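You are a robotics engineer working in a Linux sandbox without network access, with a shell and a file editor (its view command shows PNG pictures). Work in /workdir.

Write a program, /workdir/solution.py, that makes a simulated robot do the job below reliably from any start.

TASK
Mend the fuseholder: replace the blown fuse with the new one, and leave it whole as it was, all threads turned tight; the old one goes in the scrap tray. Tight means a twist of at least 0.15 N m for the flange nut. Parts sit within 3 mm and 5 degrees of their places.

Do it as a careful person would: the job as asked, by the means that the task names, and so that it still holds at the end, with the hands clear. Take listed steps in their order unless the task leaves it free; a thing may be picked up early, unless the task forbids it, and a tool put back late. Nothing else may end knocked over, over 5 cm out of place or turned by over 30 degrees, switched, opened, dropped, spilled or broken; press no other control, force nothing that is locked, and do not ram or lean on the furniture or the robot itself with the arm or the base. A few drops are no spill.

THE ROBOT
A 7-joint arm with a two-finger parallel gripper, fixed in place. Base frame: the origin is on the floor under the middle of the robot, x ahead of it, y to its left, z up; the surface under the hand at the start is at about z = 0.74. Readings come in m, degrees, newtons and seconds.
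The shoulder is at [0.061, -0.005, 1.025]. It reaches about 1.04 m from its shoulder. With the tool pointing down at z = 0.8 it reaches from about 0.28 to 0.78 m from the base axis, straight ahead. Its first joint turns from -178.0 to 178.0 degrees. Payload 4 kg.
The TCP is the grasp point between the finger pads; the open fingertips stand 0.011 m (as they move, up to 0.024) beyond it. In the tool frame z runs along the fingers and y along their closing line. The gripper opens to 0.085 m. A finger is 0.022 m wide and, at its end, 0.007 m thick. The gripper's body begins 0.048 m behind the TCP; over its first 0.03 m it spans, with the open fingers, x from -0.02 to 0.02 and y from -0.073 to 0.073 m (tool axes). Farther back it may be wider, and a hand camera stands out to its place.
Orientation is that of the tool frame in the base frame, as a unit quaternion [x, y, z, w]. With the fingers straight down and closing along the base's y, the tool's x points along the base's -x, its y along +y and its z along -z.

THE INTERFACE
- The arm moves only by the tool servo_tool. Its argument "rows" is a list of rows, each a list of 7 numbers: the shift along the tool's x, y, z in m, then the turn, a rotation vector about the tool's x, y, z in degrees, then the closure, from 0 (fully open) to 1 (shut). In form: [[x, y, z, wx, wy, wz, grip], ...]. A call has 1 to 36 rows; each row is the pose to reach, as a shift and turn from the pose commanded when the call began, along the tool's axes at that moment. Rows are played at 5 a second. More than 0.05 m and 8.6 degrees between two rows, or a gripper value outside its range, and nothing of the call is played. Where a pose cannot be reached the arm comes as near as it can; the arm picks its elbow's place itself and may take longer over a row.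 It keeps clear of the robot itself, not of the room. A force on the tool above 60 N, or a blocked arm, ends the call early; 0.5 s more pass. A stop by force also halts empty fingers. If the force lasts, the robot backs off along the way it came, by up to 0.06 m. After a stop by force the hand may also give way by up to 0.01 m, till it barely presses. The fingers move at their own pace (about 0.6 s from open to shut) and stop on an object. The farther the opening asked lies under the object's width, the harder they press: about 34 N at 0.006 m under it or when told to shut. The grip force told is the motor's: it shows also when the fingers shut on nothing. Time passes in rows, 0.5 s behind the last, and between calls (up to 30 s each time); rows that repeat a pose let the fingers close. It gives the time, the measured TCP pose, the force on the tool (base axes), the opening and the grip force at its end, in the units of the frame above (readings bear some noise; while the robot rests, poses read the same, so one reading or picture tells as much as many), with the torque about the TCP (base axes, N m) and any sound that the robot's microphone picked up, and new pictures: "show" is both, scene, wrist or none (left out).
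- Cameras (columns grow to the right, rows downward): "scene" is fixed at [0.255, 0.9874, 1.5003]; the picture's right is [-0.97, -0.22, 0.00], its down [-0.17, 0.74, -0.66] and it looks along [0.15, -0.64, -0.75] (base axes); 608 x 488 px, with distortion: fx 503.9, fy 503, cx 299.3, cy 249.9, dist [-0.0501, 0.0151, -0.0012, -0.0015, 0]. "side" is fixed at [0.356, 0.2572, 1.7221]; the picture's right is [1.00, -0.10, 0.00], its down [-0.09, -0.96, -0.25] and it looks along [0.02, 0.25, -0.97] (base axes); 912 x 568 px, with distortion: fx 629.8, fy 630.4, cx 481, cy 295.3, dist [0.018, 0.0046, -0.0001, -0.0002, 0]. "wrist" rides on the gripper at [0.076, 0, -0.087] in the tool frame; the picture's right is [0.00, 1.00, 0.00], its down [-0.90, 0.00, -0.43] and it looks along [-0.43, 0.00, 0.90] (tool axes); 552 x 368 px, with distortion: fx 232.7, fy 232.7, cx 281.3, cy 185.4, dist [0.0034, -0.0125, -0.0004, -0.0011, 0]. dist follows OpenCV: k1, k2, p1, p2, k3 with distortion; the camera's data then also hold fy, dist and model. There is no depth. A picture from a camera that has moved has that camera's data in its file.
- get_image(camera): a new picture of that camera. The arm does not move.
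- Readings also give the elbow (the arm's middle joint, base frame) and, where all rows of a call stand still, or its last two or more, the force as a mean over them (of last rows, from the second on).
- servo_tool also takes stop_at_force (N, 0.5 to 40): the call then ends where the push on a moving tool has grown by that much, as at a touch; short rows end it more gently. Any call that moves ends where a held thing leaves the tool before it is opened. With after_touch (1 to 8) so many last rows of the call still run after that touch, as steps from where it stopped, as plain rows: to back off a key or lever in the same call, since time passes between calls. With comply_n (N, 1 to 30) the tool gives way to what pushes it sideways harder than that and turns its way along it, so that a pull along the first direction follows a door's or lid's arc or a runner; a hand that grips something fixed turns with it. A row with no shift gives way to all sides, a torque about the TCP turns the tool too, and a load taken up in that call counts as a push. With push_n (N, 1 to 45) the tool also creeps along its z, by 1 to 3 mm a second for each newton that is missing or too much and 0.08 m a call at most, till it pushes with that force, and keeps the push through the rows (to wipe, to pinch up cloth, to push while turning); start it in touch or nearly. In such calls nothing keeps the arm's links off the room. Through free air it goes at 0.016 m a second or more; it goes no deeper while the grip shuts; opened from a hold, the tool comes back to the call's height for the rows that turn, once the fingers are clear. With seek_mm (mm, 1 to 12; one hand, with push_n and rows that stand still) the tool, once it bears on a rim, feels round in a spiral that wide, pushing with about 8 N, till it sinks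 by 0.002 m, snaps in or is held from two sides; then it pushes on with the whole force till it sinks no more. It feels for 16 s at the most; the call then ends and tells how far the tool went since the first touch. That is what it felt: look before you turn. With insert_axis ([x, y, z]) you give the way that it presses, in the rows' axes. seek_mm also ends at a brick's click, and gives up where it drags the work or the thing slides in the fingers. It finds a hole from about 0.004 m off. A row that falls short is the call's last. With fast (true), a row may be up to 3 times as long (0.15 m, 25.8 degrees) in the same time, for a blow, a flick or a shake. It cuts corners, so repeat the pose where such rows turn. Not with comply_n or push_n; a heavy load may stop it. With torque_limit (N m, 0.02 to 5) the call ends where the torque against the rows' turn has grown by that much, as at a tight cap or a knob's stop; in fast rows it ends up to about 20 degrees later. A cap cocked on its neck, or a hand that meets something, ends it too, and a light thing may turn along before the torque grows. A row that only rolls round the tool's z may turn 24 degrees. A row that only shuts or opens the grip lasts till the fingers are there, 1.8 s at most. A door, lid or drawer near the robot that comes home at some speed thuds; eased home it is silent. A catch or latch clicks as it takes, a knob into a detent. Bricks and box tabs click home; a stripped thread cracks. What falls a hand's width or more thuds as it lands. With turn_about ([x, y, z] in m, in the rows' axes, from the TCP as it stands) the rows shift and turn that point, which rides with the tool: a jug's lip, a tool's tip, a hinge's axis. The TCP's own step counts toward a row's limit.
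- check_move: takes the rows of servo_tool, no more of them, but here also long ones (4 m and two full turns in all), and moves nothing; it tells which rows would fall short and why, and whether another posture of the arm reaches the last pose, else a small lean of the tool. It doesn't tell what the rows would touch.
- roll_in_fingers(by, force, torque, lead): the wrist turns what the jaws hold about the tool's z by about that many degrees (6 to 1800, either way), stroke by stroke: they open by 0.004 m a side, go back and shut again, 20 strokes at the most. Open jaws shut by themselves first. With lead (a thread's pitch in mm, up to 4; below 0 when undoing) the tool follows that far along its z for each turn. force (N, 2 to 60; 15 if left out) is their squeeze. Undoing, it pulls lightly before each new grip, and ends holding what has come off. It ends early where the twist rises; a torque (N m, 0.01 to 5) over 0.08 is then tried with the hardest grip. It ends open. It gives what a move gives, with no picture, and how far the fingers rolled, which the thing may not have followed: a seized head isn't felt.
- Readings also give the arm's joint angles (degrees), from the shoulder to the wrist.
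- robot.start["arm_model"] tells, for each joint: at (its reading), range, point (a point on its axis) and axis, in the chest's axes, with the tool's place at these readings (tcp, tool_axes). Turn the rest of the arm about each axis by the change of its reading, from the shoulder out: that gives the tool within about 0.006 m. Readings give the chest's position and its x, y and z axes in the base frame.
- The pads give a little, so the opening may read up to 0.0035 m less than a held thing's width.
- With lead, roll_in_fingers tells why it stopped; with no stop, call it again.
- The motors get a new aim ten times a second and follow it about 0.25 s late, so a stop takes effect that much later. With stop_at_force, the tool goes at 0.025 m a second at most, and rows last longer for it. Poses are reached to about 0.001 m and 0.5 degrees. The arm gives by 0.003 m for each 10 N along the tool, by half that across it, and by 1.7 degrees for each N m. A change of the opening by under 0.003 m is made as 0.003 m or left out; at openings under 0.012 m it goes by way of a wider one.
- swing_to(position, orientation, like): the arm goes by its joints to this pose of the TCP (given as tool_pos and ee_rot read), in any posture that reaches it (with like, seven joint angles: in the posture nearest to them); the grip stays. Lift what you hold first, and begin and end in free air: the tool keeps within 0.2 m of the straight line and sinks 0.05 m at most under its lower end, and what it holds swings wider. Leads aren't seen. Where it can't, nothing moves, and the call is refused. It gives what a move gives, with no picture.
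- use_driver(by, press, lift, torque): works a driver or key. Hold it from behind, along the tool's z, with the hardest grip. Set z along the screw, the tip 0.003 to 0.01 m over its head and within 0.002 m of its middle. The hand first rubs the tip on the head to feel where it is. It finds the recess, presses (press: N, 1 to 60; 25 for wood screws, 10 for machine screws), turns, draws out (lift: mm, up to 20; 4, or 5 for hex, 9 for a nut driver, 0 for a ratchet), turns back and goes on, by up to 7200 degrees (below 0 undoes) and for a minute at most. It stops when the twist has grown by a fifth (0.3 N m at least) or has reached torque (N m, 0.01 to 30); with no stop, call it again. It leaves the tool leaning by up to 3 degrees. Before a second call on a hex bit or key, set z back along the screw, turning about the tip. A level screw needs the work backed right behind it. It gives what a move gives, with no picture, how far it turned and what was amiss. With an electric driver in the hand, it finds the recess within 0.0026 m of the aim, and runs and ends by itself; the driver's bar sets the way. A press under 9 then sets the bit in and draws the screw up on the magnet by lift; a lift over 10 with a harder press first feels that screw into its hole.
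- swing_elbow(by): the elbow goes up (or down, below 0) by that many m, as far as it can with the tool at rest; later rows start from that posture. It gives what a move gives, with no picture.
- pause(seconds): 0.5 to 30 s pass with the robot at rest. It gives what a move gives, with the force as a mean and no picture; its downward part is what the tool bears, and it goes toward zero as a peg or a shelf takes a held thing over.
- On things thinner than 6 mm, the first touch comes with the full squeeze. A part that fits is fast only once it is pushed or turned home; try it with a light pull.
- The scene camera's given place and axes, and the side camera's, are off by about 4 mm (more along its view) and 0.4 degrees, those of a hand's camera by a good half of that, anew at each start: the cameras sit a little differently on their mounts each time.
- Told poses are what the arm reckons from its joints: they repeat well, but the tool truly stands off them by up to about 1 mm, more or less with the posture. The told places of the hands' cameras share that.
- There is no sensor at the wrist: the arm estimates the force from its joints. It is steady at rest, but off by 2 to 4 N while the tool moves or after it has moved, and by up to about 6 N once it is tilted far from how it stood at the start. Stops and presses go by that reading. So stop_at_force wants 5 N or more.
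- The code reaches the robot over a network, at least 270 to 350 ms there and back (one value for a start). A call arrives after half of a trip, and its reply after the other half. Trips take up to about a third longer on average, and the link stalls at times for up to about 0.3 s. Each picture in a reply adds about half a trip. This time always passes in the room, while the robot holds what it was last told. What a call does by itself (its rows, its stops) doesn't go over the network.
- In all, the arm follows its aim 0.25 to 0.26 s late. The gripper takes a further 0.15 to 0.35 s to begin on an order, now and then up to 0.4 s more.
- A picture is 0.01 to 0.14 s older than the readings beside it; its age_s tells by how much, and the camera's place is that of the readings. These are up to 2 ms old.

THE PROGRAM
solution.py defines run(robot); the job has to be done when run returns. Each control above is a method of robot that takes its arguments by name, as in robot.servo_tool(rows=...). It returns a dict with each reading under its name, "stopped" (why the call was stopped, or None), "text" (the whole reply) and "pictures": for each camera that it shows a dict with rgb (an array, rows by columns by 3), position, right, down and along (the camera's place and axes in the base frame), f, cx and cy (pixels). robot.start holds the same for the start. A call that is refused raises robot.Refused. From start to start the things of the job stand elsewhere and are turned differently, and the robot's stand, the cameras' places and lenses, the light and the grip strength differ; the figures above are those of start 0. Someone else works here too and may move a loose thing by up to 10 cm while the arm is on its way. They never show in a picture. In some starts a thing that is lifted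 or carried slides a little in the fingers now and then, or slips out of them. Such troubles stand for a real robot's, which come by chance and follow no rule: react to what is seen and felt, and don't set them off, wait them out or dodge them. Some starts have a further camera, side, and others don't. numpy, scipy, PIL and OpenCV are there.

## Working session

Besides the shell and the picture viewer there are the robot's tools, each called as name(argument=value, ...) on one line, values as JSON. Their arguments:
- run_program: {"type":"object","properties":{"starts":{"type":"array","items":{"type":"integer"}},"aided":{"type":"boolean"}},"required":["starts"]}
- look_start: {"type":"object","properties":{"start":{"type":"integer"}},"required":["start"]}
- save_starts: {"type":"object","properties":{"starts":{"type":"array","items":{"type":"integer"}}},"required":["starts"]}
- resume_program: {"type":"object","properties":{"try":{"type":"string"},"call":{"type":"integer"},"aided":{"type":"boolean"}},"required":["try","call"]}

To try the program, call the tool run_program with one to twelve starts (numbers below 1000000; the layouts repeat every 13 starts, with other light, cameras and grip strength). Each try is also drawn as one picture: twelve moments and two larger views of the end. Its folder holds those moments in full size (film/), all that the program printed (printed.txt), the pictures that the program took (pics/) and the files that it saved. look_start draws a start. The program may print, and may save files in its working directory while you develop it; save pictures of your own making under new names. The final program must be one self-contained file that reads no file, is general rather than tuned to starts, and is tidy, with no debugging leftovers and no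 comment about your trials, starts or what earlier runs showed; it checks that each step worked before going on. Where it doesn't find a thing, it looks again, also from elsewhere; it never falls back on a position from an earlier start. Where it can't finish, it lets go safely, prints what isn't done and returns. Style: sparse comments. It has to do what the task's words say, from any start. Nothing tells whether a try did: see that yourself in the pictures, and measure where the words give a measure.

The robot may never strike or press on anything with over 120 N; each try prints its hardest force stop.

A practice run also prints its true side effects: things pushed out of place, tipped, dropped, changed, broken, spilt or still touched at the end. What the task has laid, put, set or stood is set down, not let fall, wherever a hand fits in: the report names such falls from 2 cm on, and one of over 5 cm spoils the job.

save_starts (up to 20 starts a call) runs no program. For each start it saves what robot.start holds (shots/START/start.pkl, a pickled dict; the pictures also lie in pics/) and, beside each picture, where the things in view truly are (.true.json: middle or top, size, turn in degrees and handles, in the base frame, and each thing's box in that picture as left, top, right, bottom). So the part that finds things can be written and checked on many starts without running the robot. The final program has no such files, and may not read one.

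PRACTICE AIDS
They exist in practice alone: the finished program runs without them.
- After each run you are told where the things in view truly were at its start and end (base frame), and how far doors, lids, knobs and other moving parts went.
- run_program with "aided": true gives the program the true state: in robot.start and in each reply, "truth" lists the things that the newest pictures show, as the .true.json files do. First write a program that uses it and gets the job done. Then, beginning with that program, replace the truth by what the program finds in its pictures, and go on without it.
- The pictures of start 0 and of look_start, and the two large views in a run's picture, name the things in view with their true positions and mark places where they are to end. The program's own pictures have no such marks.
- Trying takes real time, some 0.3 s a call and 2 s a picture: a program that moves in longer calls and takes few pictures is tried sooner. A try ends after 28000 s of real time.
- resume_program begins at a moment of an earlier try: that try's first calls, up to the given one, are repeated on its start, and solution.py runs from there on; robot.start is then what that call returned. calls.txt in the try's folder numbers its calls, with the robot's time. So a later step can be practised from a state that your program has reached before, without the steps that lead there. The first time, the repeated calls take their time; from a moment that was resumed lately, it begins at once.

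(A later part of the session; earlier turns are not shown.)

run_program(starts=[112,122,108,117], aided=true)

```text
start 112: the program ran to its end; ended at 818 s after 320 calls; force stops 0; side effects: fu new is still touched; picture: runs/031_start112/film.png
truly, at the start (base frame, m): new fuse middle [0.371, 0.348, 0.747], turned -23.0 degrees; flange nut middle [0.585, 0.1, 0.784], turned -90.0 degrees; flange nut middle [0.585, 0.039, 0.784], turned -90.0 degrees; amber cover middle [0.585, 0.07, 0.783], turned -90.0 degrees; blown fuse middle [0.585, 0.07, 0.781], turned -90.0 degrees; scrap tray top [0.558, -0.17, 0.744], turned -99.0 degrees; nut driver middle [0.68, -0.155, 0.807], turned -90.0 degrees; scrap tray middle [0.558, -0.17, 0.751], turned -99.0 degrees
truly, at the end (base frame, m): new fuse middle [0.425, -0.09, 0.762], turned 178.0 degrees; flange nut middle [0.445, 0.212, 0.745], turned 60.0 degrees; flange nut middle [0.585, 0.039, 0.784], turned -90.0 degrees; amber cover middle [0.445, 0.07, 0.758], turned -90.0 degrees; blown fuse middle [0.585, 0.07, 0.781], turned -90.0 degrees; scrap tray top [0.558, -0.17, 0.744], turned -99.0 degrees; scrap tray middle [0.558, -0.17, 0.751], turned -99.0 degrees; nut driver middle [0.68, -0.155, 0.807], turned -90.0 degrees
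0 troubles, 4 seeks; fuse got in 12 s [ 160. -159.    7.] tilt 0

start 122: the program ran to its end; ended at 221 s after 74 calls; force stops 0; side effects: none; picture: runs/031_start122/film.png
truly, at the start (base frame, m): new fuse middle [0.55, 0.341, 0.747], turned 136.0 degrees; flange nut middle [0.585, 0.1, 0.784], turned -90.0 degrees; flange nut middle [0.585, 0.039, 0.784], turned -90.0 degrees; amber cover middle [0.585, 0.07, 0.783], turned -90.0 degrees; blown fuse middle [0.585, 0.07, 0.781], turned -90.0 degrees; scrap tray top [0.458, -0.119, 0.744], turned -65.0 degrees; scrap tray middle [0.458, -0.119, 0.751], turned -65.0 degrees; nut driver middle [0.68, -0.155, 0.807], turned -90.0 degrees
truly, at the end (base frame, m): new fuse middle [0.55, 0.341, 0.747], turned 136.0 degrees; flange nut middle [0.49, 0.188, 0.745], turned -49.0 degrees; flange nut middle [0.585, 0.039, 0.784], turned -90.0 degrees; amber cover middle [0.445, 0.091, 0.758], turned -90.0 degrees; blown fuse middle [0.585, 0.07, 0.781], turned -90.0 degrees; scrap tray top [0.458, -0.119, 0.744], turned -65.0 degrees; scrap tray middle [0.458, -0.119, 0.751], turned -65.0 degrees; nut driver middle [0.68, -0.155, 0.807], turned -90.0 degrees
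f not self.follow(poses, pace):
           ~~~~~~~~~~~^^^^^^^^^^^^^
  File "solution.py", line 444, in follow
    return all(self.play(steps[i:i + 20], **options) for i in range(0, len(steps), 20))
  File "solution.py", line 444, in <genexpr>
    return all(self.play(steps[i:i + 20], **options) for i in range(0, len(steps), 20))
               ~~~~~~~~~^^^^^^^^^^^^^^^^^^^^^^^^^^^^
  File "solution.py", line 1062, in _lplay
    return _play(self, steps, pivot, **kw)
  File "solution.py", line 436, in play
    raise Dropped(f'the {name} slipped out')
<run_path>.Dropped: the left nut slipped out

0 troubles, 0 seeks;

start 108: the program ran to its end; ended at 907 s after 346 calls; force stops 0; side effects: fu new is still touched; picture: runs/031_start108/film.png
truly, at the start (base frame, m): new fuse middle [0.29, 0.69, 0.747], turned -165.0 degrees; flange nut middle [0.519, 0.52, 0.784], turned -45.0 degrees; flange nut middle [0.563, 0.477, 0.784], turned -45.0 degrees; amber cover middle [0.541, 0.499, 0.783], turned -45.0 degrees; blown fuse middle [0.541, 0.499, 0.781], turned -45.0 degrees; scrap tray top [0.592, 0.3, 0.744], turned -11.0 degrees; scrap tray middle [0.592, 0.3, 0.751], turned -11.0 degrees
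truly, at the end (base frame, m): new fuse middle [0.341, 0.388, 0.762], turned 47.0 degrees; flange nut middle [0.329, 0.513, 0.745], turned -74.0 degrees; flange nut middle [0.563, 0.477, 0.784], turned -45.0 degrees; amber cover middle [0.428, 0.415, 0.758], turned -44.0 degrees; blown fuse middle [0.541, 0.499, 0.781], turned -45.0 degrees; scrap tray top [0.592, 0.3, 0.744], turned -11.0 degrees; scrap tray middle [0.592, 0.3, 0.751], turned -11.0 degrees; nut driver middle [0.767, 0.407, 0.807], turned -45.0 degrees
1 troubles, 6 seeks; fuse got in 13 s [ -64. -219.    8.] tilt 0

start 117: the program ran to its end; ended at 858 s after 333 calls; force stops 0; side effects: fu new is still touched; picture: runs/031_start117/film.png
truly, at the start (base frame, m): new fuse middle [0.316, 0.624, 0.747], turned -154.0 degrees; flange nut middle [0.413, 0.485, 0.784], turned -45.0 degrees; flange nut middle [0.457, 0.441, 0.784], turned -45.0 degrees; amber cover middle [0.435, 0.463, 0.783], turned -45.0 degrees; blown fuse middle [0.435, 0.463, 0.781], turned -45.0 degrees; scrap tray top [0.588, 0.244, 0.744], turned -36.0 degrees
truly, at the end (base frame, m): new fuse middle [0.416, 0.23, 0.762], turned 45.0 degrees; flange nut middle [0.237, 0.463, 0.745], turned 105.0 degrees; amber cover middle [0.337, 0.364, 0.758], turned -45.0 degrees; blown fuse middle [0.435, 0.463, 0.781], turned -45.0 degrees; scrap tray top [0.588, 0.244, 0.744], turned -36.0 degrees; scrap tray middle [0.588, 0.244, 0.751], turned -36.0 degrees; nut driver middle [0.661, 0.371, 0.807], turned -45.0 degrees
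0 troubles, 4 seeks; fuse got in 16 s [ 152. -178.    7.] tilt 0
```

```bash
cd /workdir; for d in runs/029_*; do echo $d; sed -e 's/  */ /g' $d/loud.txt | grep -v "> seek\|^ *[0-9.]* ! " | cut -c1-110; done
```

```text
runs/029_*sed: can't read runs/029_*/loud.txt: No such file or directory
```

```bash
cd /workdir && ls && wc -l src/*.py && ls runs | tail -20
```

```text
dev
pics
runs
shots
solution.py
src
start0
  201 src/a_vision.py
  169 src/b_parts.py
  122 src/c_hand.py
  301 src/d_job.py
  230 src/e_job.py
 1023 total
027_start110
027_start111
027_start112
027_start114
028_start115
028_start116
028_start117
028_start118
028_start119
028_start120
028_start121
028_start122
028_start123
028_start124
028_start125
028_start126
031_start108
031_start112
031_start117
031_start122
```

```bash
cd /workdir && cat src/c_hand.py src/d_job.py
```

```text
MIRROR = np.array([-1.0, 1.0, -1.0])
SPAN = 85.0
TIP = 24.2
REACH = 0.724
NUT_GAP = 16.0


class Trouble(Exception):
    """A step did not work."""


class Dropped(Trouble):
    """The held thing left the fingers."""


class Hand:
    """The gripper. Its poses have u away from the camera, v along the closing line and w up the fingers."""

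    def __init__(self, robot):
        self.robot, self.mount = robot, np.zeros(6)
        self.held = self.hold = None
        self.snapped = False
        self.read(robot.start)
        self.aim, self.gap = self.pose, min(self.opening, SPAN)
        self.eye = self.pose.local(robot.start['pictures']['wrist']['position'])
        joints, tcp = np.array(robot.start['arm_model']['point']), robot.start['arm_model']['tcp']
        self.shoulder = robot.start['chest position'] + joints[1] @ np.array(robot.start['chest axes'])
        self.wrist = np.linalg.norm(joints[5] - tcp) / MM

    def read(self, reply):
        self.reply, self.opening = reply, reply['opening'] / MM
        self.snapped |= 'snap' in reply['text']
        p = np.array(reply['tool_pos'])
        self.pose = Pose.of(p, Rot.from_quat(reply['ee_rot']).as_matrix() * MIRROR, azimuth(p) - 180 + reply['joint angles'][6])

    def reachable(self, pose):
        """The pose, leaning outward as far as the arm's reach demands."""
        axis = heading(azimuth(pose.p - self.shoulder) - 90)
        for lean in np.arange(0, 25, 0.25):
            leant = Pose.of(pose.p, Rot.from_rotvec(lean * axis, degrees=True).as_matrix() @ pose.axes, pose.yaw)
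            if np.linalg.norm(leant.at(w=self.wrist) - self.shoulder) <= REACH:
                break
        return leant

    def play(self, steps, pivot=None, **options):
        """Plays (pose, opening) steps and tells whether they ran to their end."""
        anchor, back, rows = np.zeros(3) if pivot is None else pivot, self.aim.inverse(), []
        for pose, gap in steps:
            step = back @ pose
            turn = Rot.from_matrix(step.axes).as_rotvec(degrees=True)
            rows.append(np.r_[(step.at(*anchor) - anchor * MM) * MIRROR, turn * MIRROR, 1 - gap / SPAN].round(7).tolist())
        if pivot is not None:
            options['turn_about'] = (pivot * MM * MIRROR).tolist()
        try:
            self.read(self.robot.servo_tool(rows=rows, **options))
        except self.robot.Refused as refusal:
            raise Trouble(f'a move was refused ({refusal})')
        whole = not self.reply['stopped'] and 'out of reach' not in self.reply['text']
        self.aim, self.gap = steps[-1][0] if whole else self.pose, steps[-1][1]
        if self.held and (self.opening < self.held.width - 4 or 'left the tool' in self.reply['text']):
            name, self.held = self.held.name, None
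            raise Dropped(f'the {name} slipped out')
        return whole

    def follow(self, poses, pace=30.0, **options):
        steps, last = [], self.aim
        for pose in map(self.reachable, poses):
            steps += [(between, self.gap) for between in last.way_to(pose, pace, 8)]
            last = pose
        return all(self.play(steps[i:i + 20], **options) for i in range(0, len(steps), 20))

    def move(self, *poses, pace=30.0):
        if not self.follow(poses, pace):
            raise Trouble(f'a move ended early ({self.reply["stopped"] or "out of reach"})')

    def swing(self, pose):
        """Goes to a pose high in the air with the shoulder forward and the elbow up, clear of the joints' ends."""
        bearing, turn = azimuth(pose.p), Rot.from_matrix(pose.axes * MIRROR).as_quat()
        with suppress(self.robot.Refused):
            self.read(self.robot.swing_to(position=pose.p.tolist(), orientation=turn.tolist(),
                                          like=[bearing, 25, 0, 85, 0, 70, pose.yaw - bearing + 180]))
            self.aim = self.pose
        self.move(pose)

    def lift_elbow(self):
        with suppress(self.robot.Refused):
            self.read(self.robot.swing_elbow(by=0.4))

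    def rise(self, by, pace=10.0):
        self.move(self.aim.raised(by), pace=pace)

    def feel(self, pose, force=6.0, pace=3.0):
        """Moves gently and tells whether something was touched on the way."""
        return not self.follow([pose], pace, stop_at_force=force)

    def jaws(self, gap):
        self.play([(self.aim, gap)])

    def twist(self, pivot, steps):
        """Plays (turn, rise, opening) steps about a line along the fingers, pivot mm ahead of them."""
        poses = [(self.aim.shifted(pivot, 0, rise, turn).shifted(-pivot), gap) for turn, rise, gap in steps]
        if not self.play(poses, np.array([pivot, 0.0, 0.0])):
            raise Trouble(f'a turn ended early ({self.reply["stopped"] or "out of reach"})')

    def look(self):
        self.play([(self.aim, self.gap)], show='wrist')
        self.aim = self.pose
        view = View(dict(self.reply['pictures']['wrist'], position=self.pose.at(*self.eye)), self.mount)
        load = [[self.hold.at(*(np.add(self.held.size, 6) * (u, v, w))) / MM for u in (-0.5, 0.5) for v in (-0.5, 0.5) for w in (0, 1)]] if self.held else []
        view.clear[hand_shadow(view, self.pose, self.opening, load)] = 0
        return view

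    def thing(self):
        return self.pose @ self.hold

    def placing(self, pose):
        """The hand's pose that brings the held thing to the given one."""
        return pose @ self.hold.inverse()

    def let_go(self, gap):
        self.held = None
        self.jaws(gap)
TABLE = 0.74
FOUND = 0.4
HOVER = 45.0
LEVELS = (TABLE_TOP, TRAY_FLOOR, 0.0, TABLE_TOP + COVER.size[2])
NUDGES = [(0, 0), (0, 0), (1.2, 0), (-1.2, 0), (0, 1.2), (0, -1.2), (2.4, 0), (-2.4, 0)]
ACROSS = (-0.5, -0.25, 0, 0.25, 0.5)
LEAN = 70.0


class Bench:
    """Finding, taking and placing the things round the holder."""

    def __init__(self, robot):
        self.robot, self.hand = robot, Hand(robot)
        self.holder = self.carried = None
        self.places = {}

    def gaps(self, points, part, shortest=0):
        """The tops of the other things' blocks, and how far the points lie outside each, in mm."""
        tops, gaps = [], []
        for other, pose in self.places.items():
            if pose and other is not part and other.size[0] >= shortest:
                local = pose.local(points)[:, :2]
                for u, v, length, width, top in other.blocks or [(0, 0, *other.size)]:
                    out = np.abs(local - (u, v)) - (length / 2, width / 2)
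                    gaps.append(np.linalg.norm(np.maximum(out, 0), axis=1) + np.minimum(out.max(1), 0))
                    tops.append([self.holder.local(pose.p)[2] + top])
        return np.array(tops), np.array(gaps)

    def ground(self, points, part):
        tops, gaps = self.gaps(points, part, part.size[0])
        return np.where(gaps < 0, tops, TABLE_TOP).max(0)

    def clearance(self, points, part):
        """Least level distance from the points to anything that reaches up to them."""
        tops, gaps = self.gaps(np.array(points), part)
        return np.where(tops > self.holder.local(np.array(points))[:, 2] - 1, gaps, np.inf).min()

    def possible(self, part):
        """A test for places where the part can lie; the leaflet at the back is out, as its drawings look like parts."""
        def test(points):
            local = self.holder.local(points)
            return (np.abs(self.ground(points, part) - local[:, 2]) < 0.5) & (local[:, 1] < 160)
        return test

    def aloft(self, pose):
        """The pose, raised to pass over what lies there. A load stays low, so that a slip does little harm."""
        hand, driver = self.hand, self.places.get(DRIVER)
        clear = 60
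        if hand.held:
            load, (length, width, _) = pose @ hand.hold, hand.held.size
            tops, gaps = self.gaps(np.array([load.at(u * length, v * width) for u in ACROSS for v in ACROSS]), self.carried)
            clear = np.where(gaps < 22, tops, TABLE_TOP).max() + 12
        if driver and gap_between(pose.p, driver.p) < 100:
            clear = 125
        floor = self.holder.p[2] + clear * MM + (-hand.hold.p[2] if hand.held else TIP * MM)
        return pose.raised(max(floor - pose.p[2], 0) / MM)

    def travel(self, goal):
        """Goes up, across and down to goal."""
        start, way = self.hand.aim, []
        if gap_between(start.p, goal.p) > 6 or abs(goal.yaw - start.yaw) > 6:
            way = [start, *start.way_to(goal, 15 if self.hand.held else 25, 7)]
            if self.hand.held:
                way = [pose.raised(-100) for pose in way]
        self.hand.move(*map(self.aloft, way), goal)

    def lower(self, pose, pace=3.0):
        """Goes down to pose and tells whether something stopped the hand; a stop that doesn't repeat is no touch."""
        for _ in range(4):
            before = self.hand.pose.p[2]
            if not self.hand.feel(pose, pace=pace):
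                return False
            if before - self.hand.pose.p[2] < 0.7 * MM:
                break
        return True

    def touch(self, top):
        """Brings the shut fingertips down on something whose top is about there."""
        self.hand.jaws(0)
        self.travel(top.raised(TIP + 8))
        if not self.lower(top.raised(TIP - 10), pace=2):
            raise Trouble('nothing was there to touch')

    def room(self, pose):
        """How far the gripper's body and camera stay from the nut driver, in mm, up to what is plenty."""
        driver = self.places.get(DRIVER)
        bulges = ((-76, 0, 35), (0, -55, 25), (0, 0, 40), (0, 55, 25)) if driver else ()
        return min([gap_between(pose.at(u, v), driver.p) - radius - 17 for u, v, radius in bulges] + [35])

    def facing(self, pose, period=180):
        """The same pose, turned by whole periods to suit the wrist's range, the driver and a view from the side."""
        def merit(pose):
            wrist = pose.yaw - azimuth(pose.p) + 180
            return self.room(pose) - abs(wrist - 90) / 30 - 100 * max(abs(wrist) - 158, 0)

        return max((Pose(pose.p, pose.yaw + turn) for turn in range(-720, 720, period)), key=merit)

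    def fixed_views(self):
        names = [name for name in self.robot.start['pictures'] if name != 'wrist']
        return [View(self.robot.get_image(camera=name)['pictures'][name]) for name in names]

    def sight(self, part, views):
        """Where on the table these views show the part's colours best, if at all."""
        hits = [search(view, part, self.holder.at(0, -80, TABLE_TOP), 0.5, self.possible(part)) for view in views]
        score, pose = max(hits, key=lambda hit: hit[0])
        return pose if score >= FOUND else None

    def spot(self, views, part, near, radius, least):
        """The shape in which the part lies and its pose, from near views, or (None, None)."""
        best = None, None
        for shape, level in product((part, *part.fallen), LEVELS):
            score, rough = match(views, shape, self.holder.at(near[0], near[1], level), radius, self.possible(part))
            if score > least:
                slack = (5, 5, 0.2, 0.01 if shape.round else 6, 0.05, 0.05)
                pose, share = fit([(view, shape.outline) for view in views], rough, slack, (3, 2, 2))
                if score * share > least:
                    least, best = score * share, (shape, Pose([*pose.p[:2], rough.p[2]], pose.yaw))
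        return best

    def seek(self, part):
        """Looks for a part from all sides, round its last place first and then elsewhere."""
        last = [self.holder.local(self.places[part].p)[:2]] if self.places[part] else []
        for u, v in last + [(-130, -130), (130, -130)]:
            views, middle = [], self.holder.at(u, min(v, 0))
            for turn in (-315, -225, -135, -45):
                self.travel(self.aloft(Pose(middle, azimuth(middle) + turn)))
                views.append(self.hand.look())
            shape, pose = self.spot(views, part, (u, v), 0.13, 0.16)
            if shape is None and part.patches:
                shape, pose = part, self.sight(part, views) or self.sight(part, self.fixed_views())
            if pose:
                return shape, pose
        raise Trouble(f'the {part.name} is not in sight')

    def locate(self, part, height):
        """Looks from close above until the part is found at rest under the hand; gives its shape and pose."""
        self.places[part] = self.places[part] or self.seek(part)[1]
        for _ in range(6):
            guess = self.facing(self.places[part], max(part.period, 60))
            self.travel(guess.shifted(-part.ahead, 0, height))
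            shape, seen = self.spot([self.hand.look()], part, self.holder.local(guess.p), 0.03, 0.35)
            if shape is part:
                settled = gap_between(seen.p, guess.p) < 5 and (part.round or abs(wrap(seen.yaw - guess.yaw, 180)) < 6)
            else:
                shape, seen = self.seek(part)
                settled = gap_between(seen.p, guess.p) < 10
            self.places[part] = Pose(seen.p, guess.yaw) if shape.round else seen
            if settled:
                return shape, self.places[part]
        raise Trouble(f'the {part.name} could not be located')

    def hemmed_in(self, part, shape, pose):
        """Whether the open fingers would meet anything beside the part."""
        reach = shape.width / 2 + 6
        tips = [pose.shifted(0, 0, shape.grip - TIP, turn).at(u - shape.ahead, side * (reach + v))
                for turn in ((0, 24, 48) if shape.round else (0,)) for u in (-11, 0, 11) for side in SIDES for v in (0, 9)]
        return self.clearance(tips, part) < 1.5

    def drag(self, part, shape, pose):
        """Slides a part into the open with the fingertips on its top."""
        level, top = self.holder.local(pose.p)[2], pose.p + shape.size[2] * MM * Z

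        def plan(bearing, length, turn):
            step = heading(self.holder.yaw + bearing) * MM
            start, end = (Pose(top + step * out, self.holder.yaw + turn) for out in (4, 4 + length))
            tips = [at.at(u, v) for at in (start, end) for u in (-11, 0, 11) for v in (-7, 7)]
            way = pose.p + 3 * MM * Z + np.outer((0.5, 1, 1.3), step * length)
            merit = min(self.clearance(way[1:2], part), 60) + 20 * min(self.clearance(tips, part), 3)
            return merit - 100 * np.any(np.abs(self.ground(way, part) - level) > 1), start, end.p - start.p

        _, start, pull = max((plan(*choice) for choice in product(range(0, 360, 15), (15, 25), (0, 45, 90, 135))), key=lambda p: p[0])
        self.touch(self.facing(start))
        start = self.hand.pose.raised(-2.5)
        self.hand.move(start, Pose(start.p + pull, start.yaw), pace=4)
        self.hand.rise(20)
        self.places[part] = Pose(pose.p + 0.8 * pull, pose.yaw)

    def grasp(self, shape, pose):
        """Takes the thing that lies under the open hand."""
        hand = self.hand
        grip = pose.shifted(-shape.ahead, 0, shape.grip)
        self.travel(grip.raised(HOVER))
        if self.lower(grip, pace=5):
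            raise Trouble(f'the fingers met something beside the {shape.name}')
        hand.jaws(0)
        for _ in range(4):
            if shape.round and 0.6 < hand.opening - shape.width < 2:
                hand.twist(shape.ahead, [(0, 0, NUT_GAP), (12, 0, NUT_GAP), (12, 0, NUT_GAP), (12, 0, 0)])
        hold = hand.pose.inverse() @ pose
        if not -2.4 < hand.opening - shape.width < (0.6 if shape.round else 2.4) or abs(hold.p[1]) > 5 * MM:
            raise Trouble(f'the {shape.name} was not gripped squarely')
        hand.held, hand.hold = shape, Pose(hold.p * (1, 0, 1), 0, hold.pitch)

    def turn_over(self, part):
        """Leans the held part well past its balance and eases it down on its next face."""
        hand, spot = self.hand, self.parking(part, lean=120)
        upright, leant = hand.placing(spot).raised(HOVER), hand.placing(spot.shifted(0, 0, 8, 0, LEAN))
        self.travel(upright)
        hand.move(leant.raised(HOVER), leant.raised(10))
        self.lower(leant.raised(-10))
        hand.rise(2)
        hand.let_go(hand.held.width + 12)
        self.places[part] = spot.shifted(6)
        hand.move(hand.aim.raised(HOVER), upright)
        hand.lift_elbow()

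    def seat(self, part):
        return self.holder.shifted(*part.seat)

    def fetch(self, part):
        """Takes a part straight up off the holder, or from wherever and however it lies."""
        hand, self.carried = self.hand, part
        if part not in self.places:
            hand.jaws(part.width + (6 if part.round else 16))
            self.places[part] = self.seat(part)
            self.grasp(part, self.seat(part))
            return hand.rise(part.lift, pace=4)
        for _ in range(8):
            hand.jaws(part.width + 12)
            shape, lie = self.locate(part, part.grip + HOVER)
            pose = self.facing(lie, max(shape.period, 60))
            if self.hemmed_in(part, shape, pose):
                self.drag(part, shape, pose)
                continue
            if shape is not part:
                hand.jaws(shape.width + 12)
            self.grasp(shape, pose)
            hand.rise(15, pace=5)
            if shape is part:
                return self.check_hold()
            self.turn_over(part)
        raise Trouble(f'the {part.name} could not be taken')

    def check_hold(self):
        """Looks whether the held part has slid in the fingers."""
        hand, part = self.hand, self.hand.held
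        if part.round:
            return
        view = hand.look()
        view.clear[:] = 1
        believed = hand.thing()
        seen, share = fit([(view, part.outline)], believed, (3, 0.2, 3, 0.2, 4, 0.2), (6, 4, 2, 2))
        slide = (believed.inverse() @ seen).vector()
        if share > 0.45 and (abs(slide[0]) > 1.2 or abs(slide[2]) > 2 or abs(slide[4]) > 2.5):
            hand.hold = hand.pose.inverse() @ seen

    def parking(self, part, lean=0):
        """A place on the table with room all round the part, and for a hand that leans to the right."""
        length, width, _ = part.size

        def merit(spot):
            edge = [spot.at(u * (length + lean) + lean / 2, v * width) for u in ACROSS for v in ACROSS]
            return min(self.clearance(edge, part), 60) - gap_between(spot.p, self.seat(part).p) / 10

        return max((self.holder.shifted(u, v, TABLE_TOP) for u in range(-180, 181, 20) for v in range(-120, -221, -20)), key=merit)

    def set_down(self, pose):
        """Lowers the held part until it rests at pose, and lets go of it."""
        hand, shape = self.hand, self.hand.held
        self.travel(hand.placing(pose).raised(14))
        if not self.lower(hand.placing(pose).raised(-8)) or hand.thing().p[2] - pose.p[2] > 9 * MM:
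            raise Trouble(f'the {shape.name} found no rest')
        hand.let_go(shape.width + 13)
        self.places[self.carried] = pose
        hand.rise(HOVER)

    def insert(self, part, slack):
        """Takes a part and lowers it on to its seat; slack tells seated from caught."""
        hand, seat = self.hand, self.seat(part)
        self.fetch(part)
        self.travel(hand.placing(seat).raised(part.lift))
        for nudge in NUDGES:
            self.check_hold()
            target = hand.placing(seat.shifted(*nudge))
            hand.move(target.raised(part.lift - 2))
            if self.lower(target.raised(-8), pace=2) and hand.thing().p[2] - seat.p[2] < slack * MM:
                return
            hand.rise(part.lift - (hand.thing().p[2] - seat.p[2]) / MM)
        raise Trouble(f'the {part.name} did not go on')

    def leave(self, part, gap):
        """Lets go of a part that sits on the holder."""
        self.hand.let_go(gap)
        del self.places[part]

    def recover(self, trouble):
        """Brings the hand up and empty after a trouble."""
        hand, part = self.hand, self.carried
        if isinstance(trouble, Dropped):
            under = hand.thing()
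            u, v, _ = self.holder.local(under.p)
            self.places[part] = Pose(self.holder.at(u, v, self.ground(under.p[None], part)[0]), under.yaw)
            if gap_between(under.p, self.seat(part).p) < 4:
                del self.places[part]
        elif hand.held:
            hand.rise(part.lift)
            return self.set_down(self.parking(part))
        hand.jaws(min(max(hand.gap, hand.opening + 6), SPAN))
        hand.rise(30)
        hand.lift_elbow()
```

```bash
cd /workdir && cat src/e_job.py
```

```text
LOW_GRIP = 53.8
THREAD = 36


class Job(Bench):
    def __init__(self, robot):
        super().__init__(robot)
        self.board = self.cover_top = None
        self.sights = []
        self.flats = {LEFT_NUT: 0, RIGHT_NUT: 0}    # how far each nut on its thread is from tight, in sixths of a turn

    def find_board(self, fixed):
        hand, centre = self.hand, np.array([0.4, 0.0, TABLE - TABLE_TOP * MM])
        score, board = max((search(view, BOARD, centre, 0.75) for view in fixed), key=lambda hit: hit[0])
        for bearing in (0, 45, 90, -45, -90):
            if score < FOUND:
                hand.swing(Pose(0.42 * heading(bearing) + 1.08 * Z, bearing - 30))
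                score, board = search(hand.look(), BOARD, centre, 0.75)
        if score < FOUND:
            raise Trouble('the board is not in sight')
        return board

    def adopt(self, board):
        self.board = board
        self.holder = self.places[BOARD] = Pose(board.p, nearest(board.yaw, azimuth(board.p) - 90, 180))

    def refit(self, board):
        fitted, _ = fit(self.sights, board, (3, 3, 0.05, 1, 0.05, 0.05), (3, 2), self.hand.mount)
        self.adopt(Pose([*fitted.p[:2], board.p[2]], fitted.yaw))

    def probe(self, u, height):
        """Height of the holder's top at u, by touch."""
        self.touch(self.holder.shifted(u, 0, height))
        top = self.hand.pose.p[2] - TIP * MM
        self.hand.rise(12)
        return top

    def survey(self):
        """Finds the board, and the wrist camera's true seat from several views of it."""
        hand, fixed, self.sights = self.hand, self.fixed_views(), []
        self.adopt(self.find_board(fixed))
        self.places[DRIVER] = self.sight(DRIVER, fixed)
        hand.jaws(SPAN)
        for v, w, turn in ((-150, 225, 0), (-50, 145, -90), (-40, 135, -180), (-20, 135, 0)):
            (hand.move if self.sights else hand.swing)(self.holder.shifted(0, v, w, turn))
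            view = hand.look()
            if not self.sights:
                self.adopt(search(view, BOARD, self.board.p, 0.06)[1] or self.board)
            self.sights.append((view, BOARD.outline))
            board, share = fit(self.sights, self.board, (10, 10, 2, 4, 0.05, 0.05), mount=hand.mount)
            self.adopt(board)
        if share < 0.55:
            raise Trouble('the board does not match its pictures')
        self.cover_top = self.probe(0, COVER_TOP)
        if abs(self.cover_top - self.holder.at(w=COVER_TOP)[2]) > 5 * MM:
            raise Trouble('the cover is not at the height that the pictures gave')
        self.refit(Pose([*board.p[:2], self.cover_top - COVER_TOP * MM], board.yaw))
        for part in (TRAY, NEW_FUSE):
            self.places[part] = self.sight(part, [view for view, _ in self.sights[:3]]) or self.sight(part, fixed)

    def take_cover_off(self):
        self.fetch(COVER)
        self.set_down(self.parking(COVER))
        self.hand.jaws(SPAN)
        for v, turn in ((-30, -90), (0, 0)):
            self.travel(self.holder.shifted(0, v, 85, turn))
            self.sights.append((self.hand.look(), np.vstack([BOARD.outline, BASE])))
        self.refit(self.board)

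    def grip_height(self, flats):
        return np.interp(flats, (2, THREAD - 1), (LOW_GRIP, NUT_START + NUT.grip))

    def nut_grip(self, nut, turn):
        return self.holder.shifted(nut.seat[0], 0, self.grip_height(self.flats[nut]), turn).shifted(-nut.ahead)

    def reach_nut(self, nut, turn):
        grip = self.nut_grip(nut, turn)
        self.hand.jaws(NUT_GAP)
        self.travel(grip.raised(18))
        if self.lower(grip, pace=4) and self.hand.pose.p[2] - grip.p[2] > 1.5 * MM:
            raise Trouble(f'the fingers did not get down beside the {nut.name}')

    def strokes(self, nut, way):
        """Turns the nut by three flats, one at a time; the fingers have no room for more beside the fuse."""
        heights = self.grip_height(self.flats[nut] + way * np.arange(4))
        steps, rises = [], heights - heights[0]
        for start, end in zip(rises, rises[1:]):
            steps += [(0, start, 0)] + [(way * turn, end, 0) for turn in (20, 40, 60, 60)]
            steps += [(way * turn, end, NUT_GAP) for turn in (60, 40, 20, 0, 0)]
        self.hand.twist(nut.ahead, steps)
        self.flats[nut] += 3 * way

    def comes_up(self):
        """Pulls lightly on the gripped nut and tells whether it follows."""
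        hand = self.hand
        before = hand.pose.p[2]
        hand.rise(5)
        if hand.pose.p[2] - before > 3 * MM:
            return True
        hand.rise(-5)
        return False

    def unscrew(self, nut):
        hand = self.hand
        self.reach_nut(nut, -30)
        while self.flats[nut] < THREAD - 6:
            self.strokes(nut, 1)
        for _ in range(20):
            hand.twist(nut.ahead, [(turn, 0, 0) for turn in (0, 20, 40, 60)])
            if abs(hand.opening - nut.width) > 2:
                raise Trouble(f'the {nut.name} is not between the fingers')
            if self.comes_up():
                del self.flats[nut]
                self.carried, hand.held, hand.hold = nut, nut, Pose(np.array([nut.ahead, 0, -nut.grip]) * MM)
                return hand.rise(8, pace=4)
            hand.twist(nut.ahead, [(turn, 0, NUT_GAP) for turn in (0, -20, -40, -60)])
        raise Trouble(f'the {nut.name} does not come off')

    def take_nut_off(self, nut):
        if nut in self.flats:
            self.unscrew(nut)
        else:
            self.fetch(nut)
        self.set_down(self.parking(nut))

    def scrap_old_fuse(self):
        self.locate(TRAY, 130)
        self.fetch(OLD_FUSE)
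        tray = self.facing(self.locate(TRAY, 75)[1])
        spots = [tray.shifted(0, v, TRAY_FLOOR - TABLE_TOP, turn) for v in (0, -8, 8) for turn in (0, -15, 15)]
        self.set_down(max(spots, key=self.room))
        _, tray = self.locate(TRAY, 90)
        if np.any(np.abs(tray.local(self.places[OLD_FUSE].p)[:2]) > 18):
            raise Trouble('the blown fuse is not in the tray')

    def fit_new_fuse(self):
        self.insert(NEW_FUSE, 6)
        self.leave(NEW_FUSE, NEW_FUSE.width + 13)
        self.hand.rise(HOVER)

    def start_nut(self, nut):
        hand = self.hand
        self.insert(nut, 2.5)
        hand.twist(nut.ahead, [(turn, -2.5, 0) for turn in (0, -20, -40, -60, -60)] + [(-60, 0, 0)])
        if self.comes_up():
            raise Trouble(f'the thread of the {nut.name} did not take')
        self.leave(nut, NUT_GAP)
        self.flats[nut] = THREAD - 1

    def wedges(self, nut):
        """Turns the nut by a flat and tells whether it wedged the squeezing fingers apart, their greatest twist."""
        hand, turned = self.hand, 0
        hand.jaws(0)
        square = min(hand.opening, nut.width + 0.2)
        while True:
            square = min(square, hand.opening)
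            spread = hand.opening - square
            if abs(square - nut.width) > 2:
                raise Trouble(f'the {nut.name} is not between the fingers')
            if spread > 0.75 and turned:
                return True
            if turned >= (75 if spread > 0.3 else 60):
                break
            step = 5 if spread > 0.3 else min(15, 60 - turned)
            hand.twist(nut.ahead, [(-step, 0, 0)])
            turned += step
        hand.twist(nut.ahead, [(turn, 0, NUT_GAP) for turn in (0, 20, 40, 60)])
        return False

    def tighten(self, nut):
        hand = self.hand
        self.reach_nut(nut, 30)
        while self.flats[nut] > 6:
            self.strokes(nut, -1)
        self.flats[nut] = 0
        if not any(self.wedges(nut) for _ in range(15)):
            raise Trouble(f'the {nut.name} does not come tight')
        hand.jaws(NUT_GAP)
        hand.rise(25)
        if self.probe(nut.seat[0], NUT_TOP) > self.holder.at(w=NUT_TOP + 1.5)[2]:
            raise Trouble(f'the {nut.name} is stiff but not down')

    def put_cover_on(self):
        hand, above = self.hand, self.holder.shifted(w=COVER_TOP + TIP + 6)
        self.insert(COVER, 5.5)
        hand.snapped = False
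        self.leave(COVER, COVER.width + 17)
        hand.rise(HOVER)
        hand.jaws(0)
        self.travel(above)
        for force in (28, 38):
            if not hand.snapped:
                hand.feel(above.raised(-30), force=force, pace=2)
                hand.move(above)
        if self.probe(0, COVER_TOP) > self.cover_top + (1.5 if hand.snapped else 0.4) * MM:
            raise Trouble('the cover did not snap home')

    def attempt(self, step, *args):
        """Tries a step again and again, and tells whether it worked; the last round only clears up."""
        trouble = None
        for left in range(6, -1, -1):
            try:
                if trouble:
                    self.recover(trouble)
                if left:
                    step(*args)
                    return True
            except Trouble as new:
                trouble = new
                print('Trouble:', trouble)
        return False


def run(robot):
    job = Job(robot)
    steps = [('find the fuseholder', job.survey),
             ('take the cover off', job.take_cover_off),
             ('take the left nut off', job.take_nut_off, LEFT_NUT),
             ('take the right nut off', job.take_nut_off, RIGHT_NUT),
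             ('put the blown fuse in the scrap tray', job.scrap_old_fuse),
             ('fit the new fuse', job.fit_new_fuse),
             ('start the left nut', job.start_nut, LEFT_NUT),
             ('tighten the left nut', job.tighten, LEFT_NUT),
             ('start the right nut', job.start_nut, RIGHT_NUT),
             ('tighten the right nut', job.tighten, RIGHT_NUT),
             ('put the cover on', job.put_cover_on),
             ('lift the hand clear', job.hand.rise, 60)]
    while steps and job.attempt(*steps[0][1:]):
        steps.pop(0)
    print('Not done: ' + '; '.join(name for name, *_ in steps) if steps else 'The fuseholder is mended.')
```

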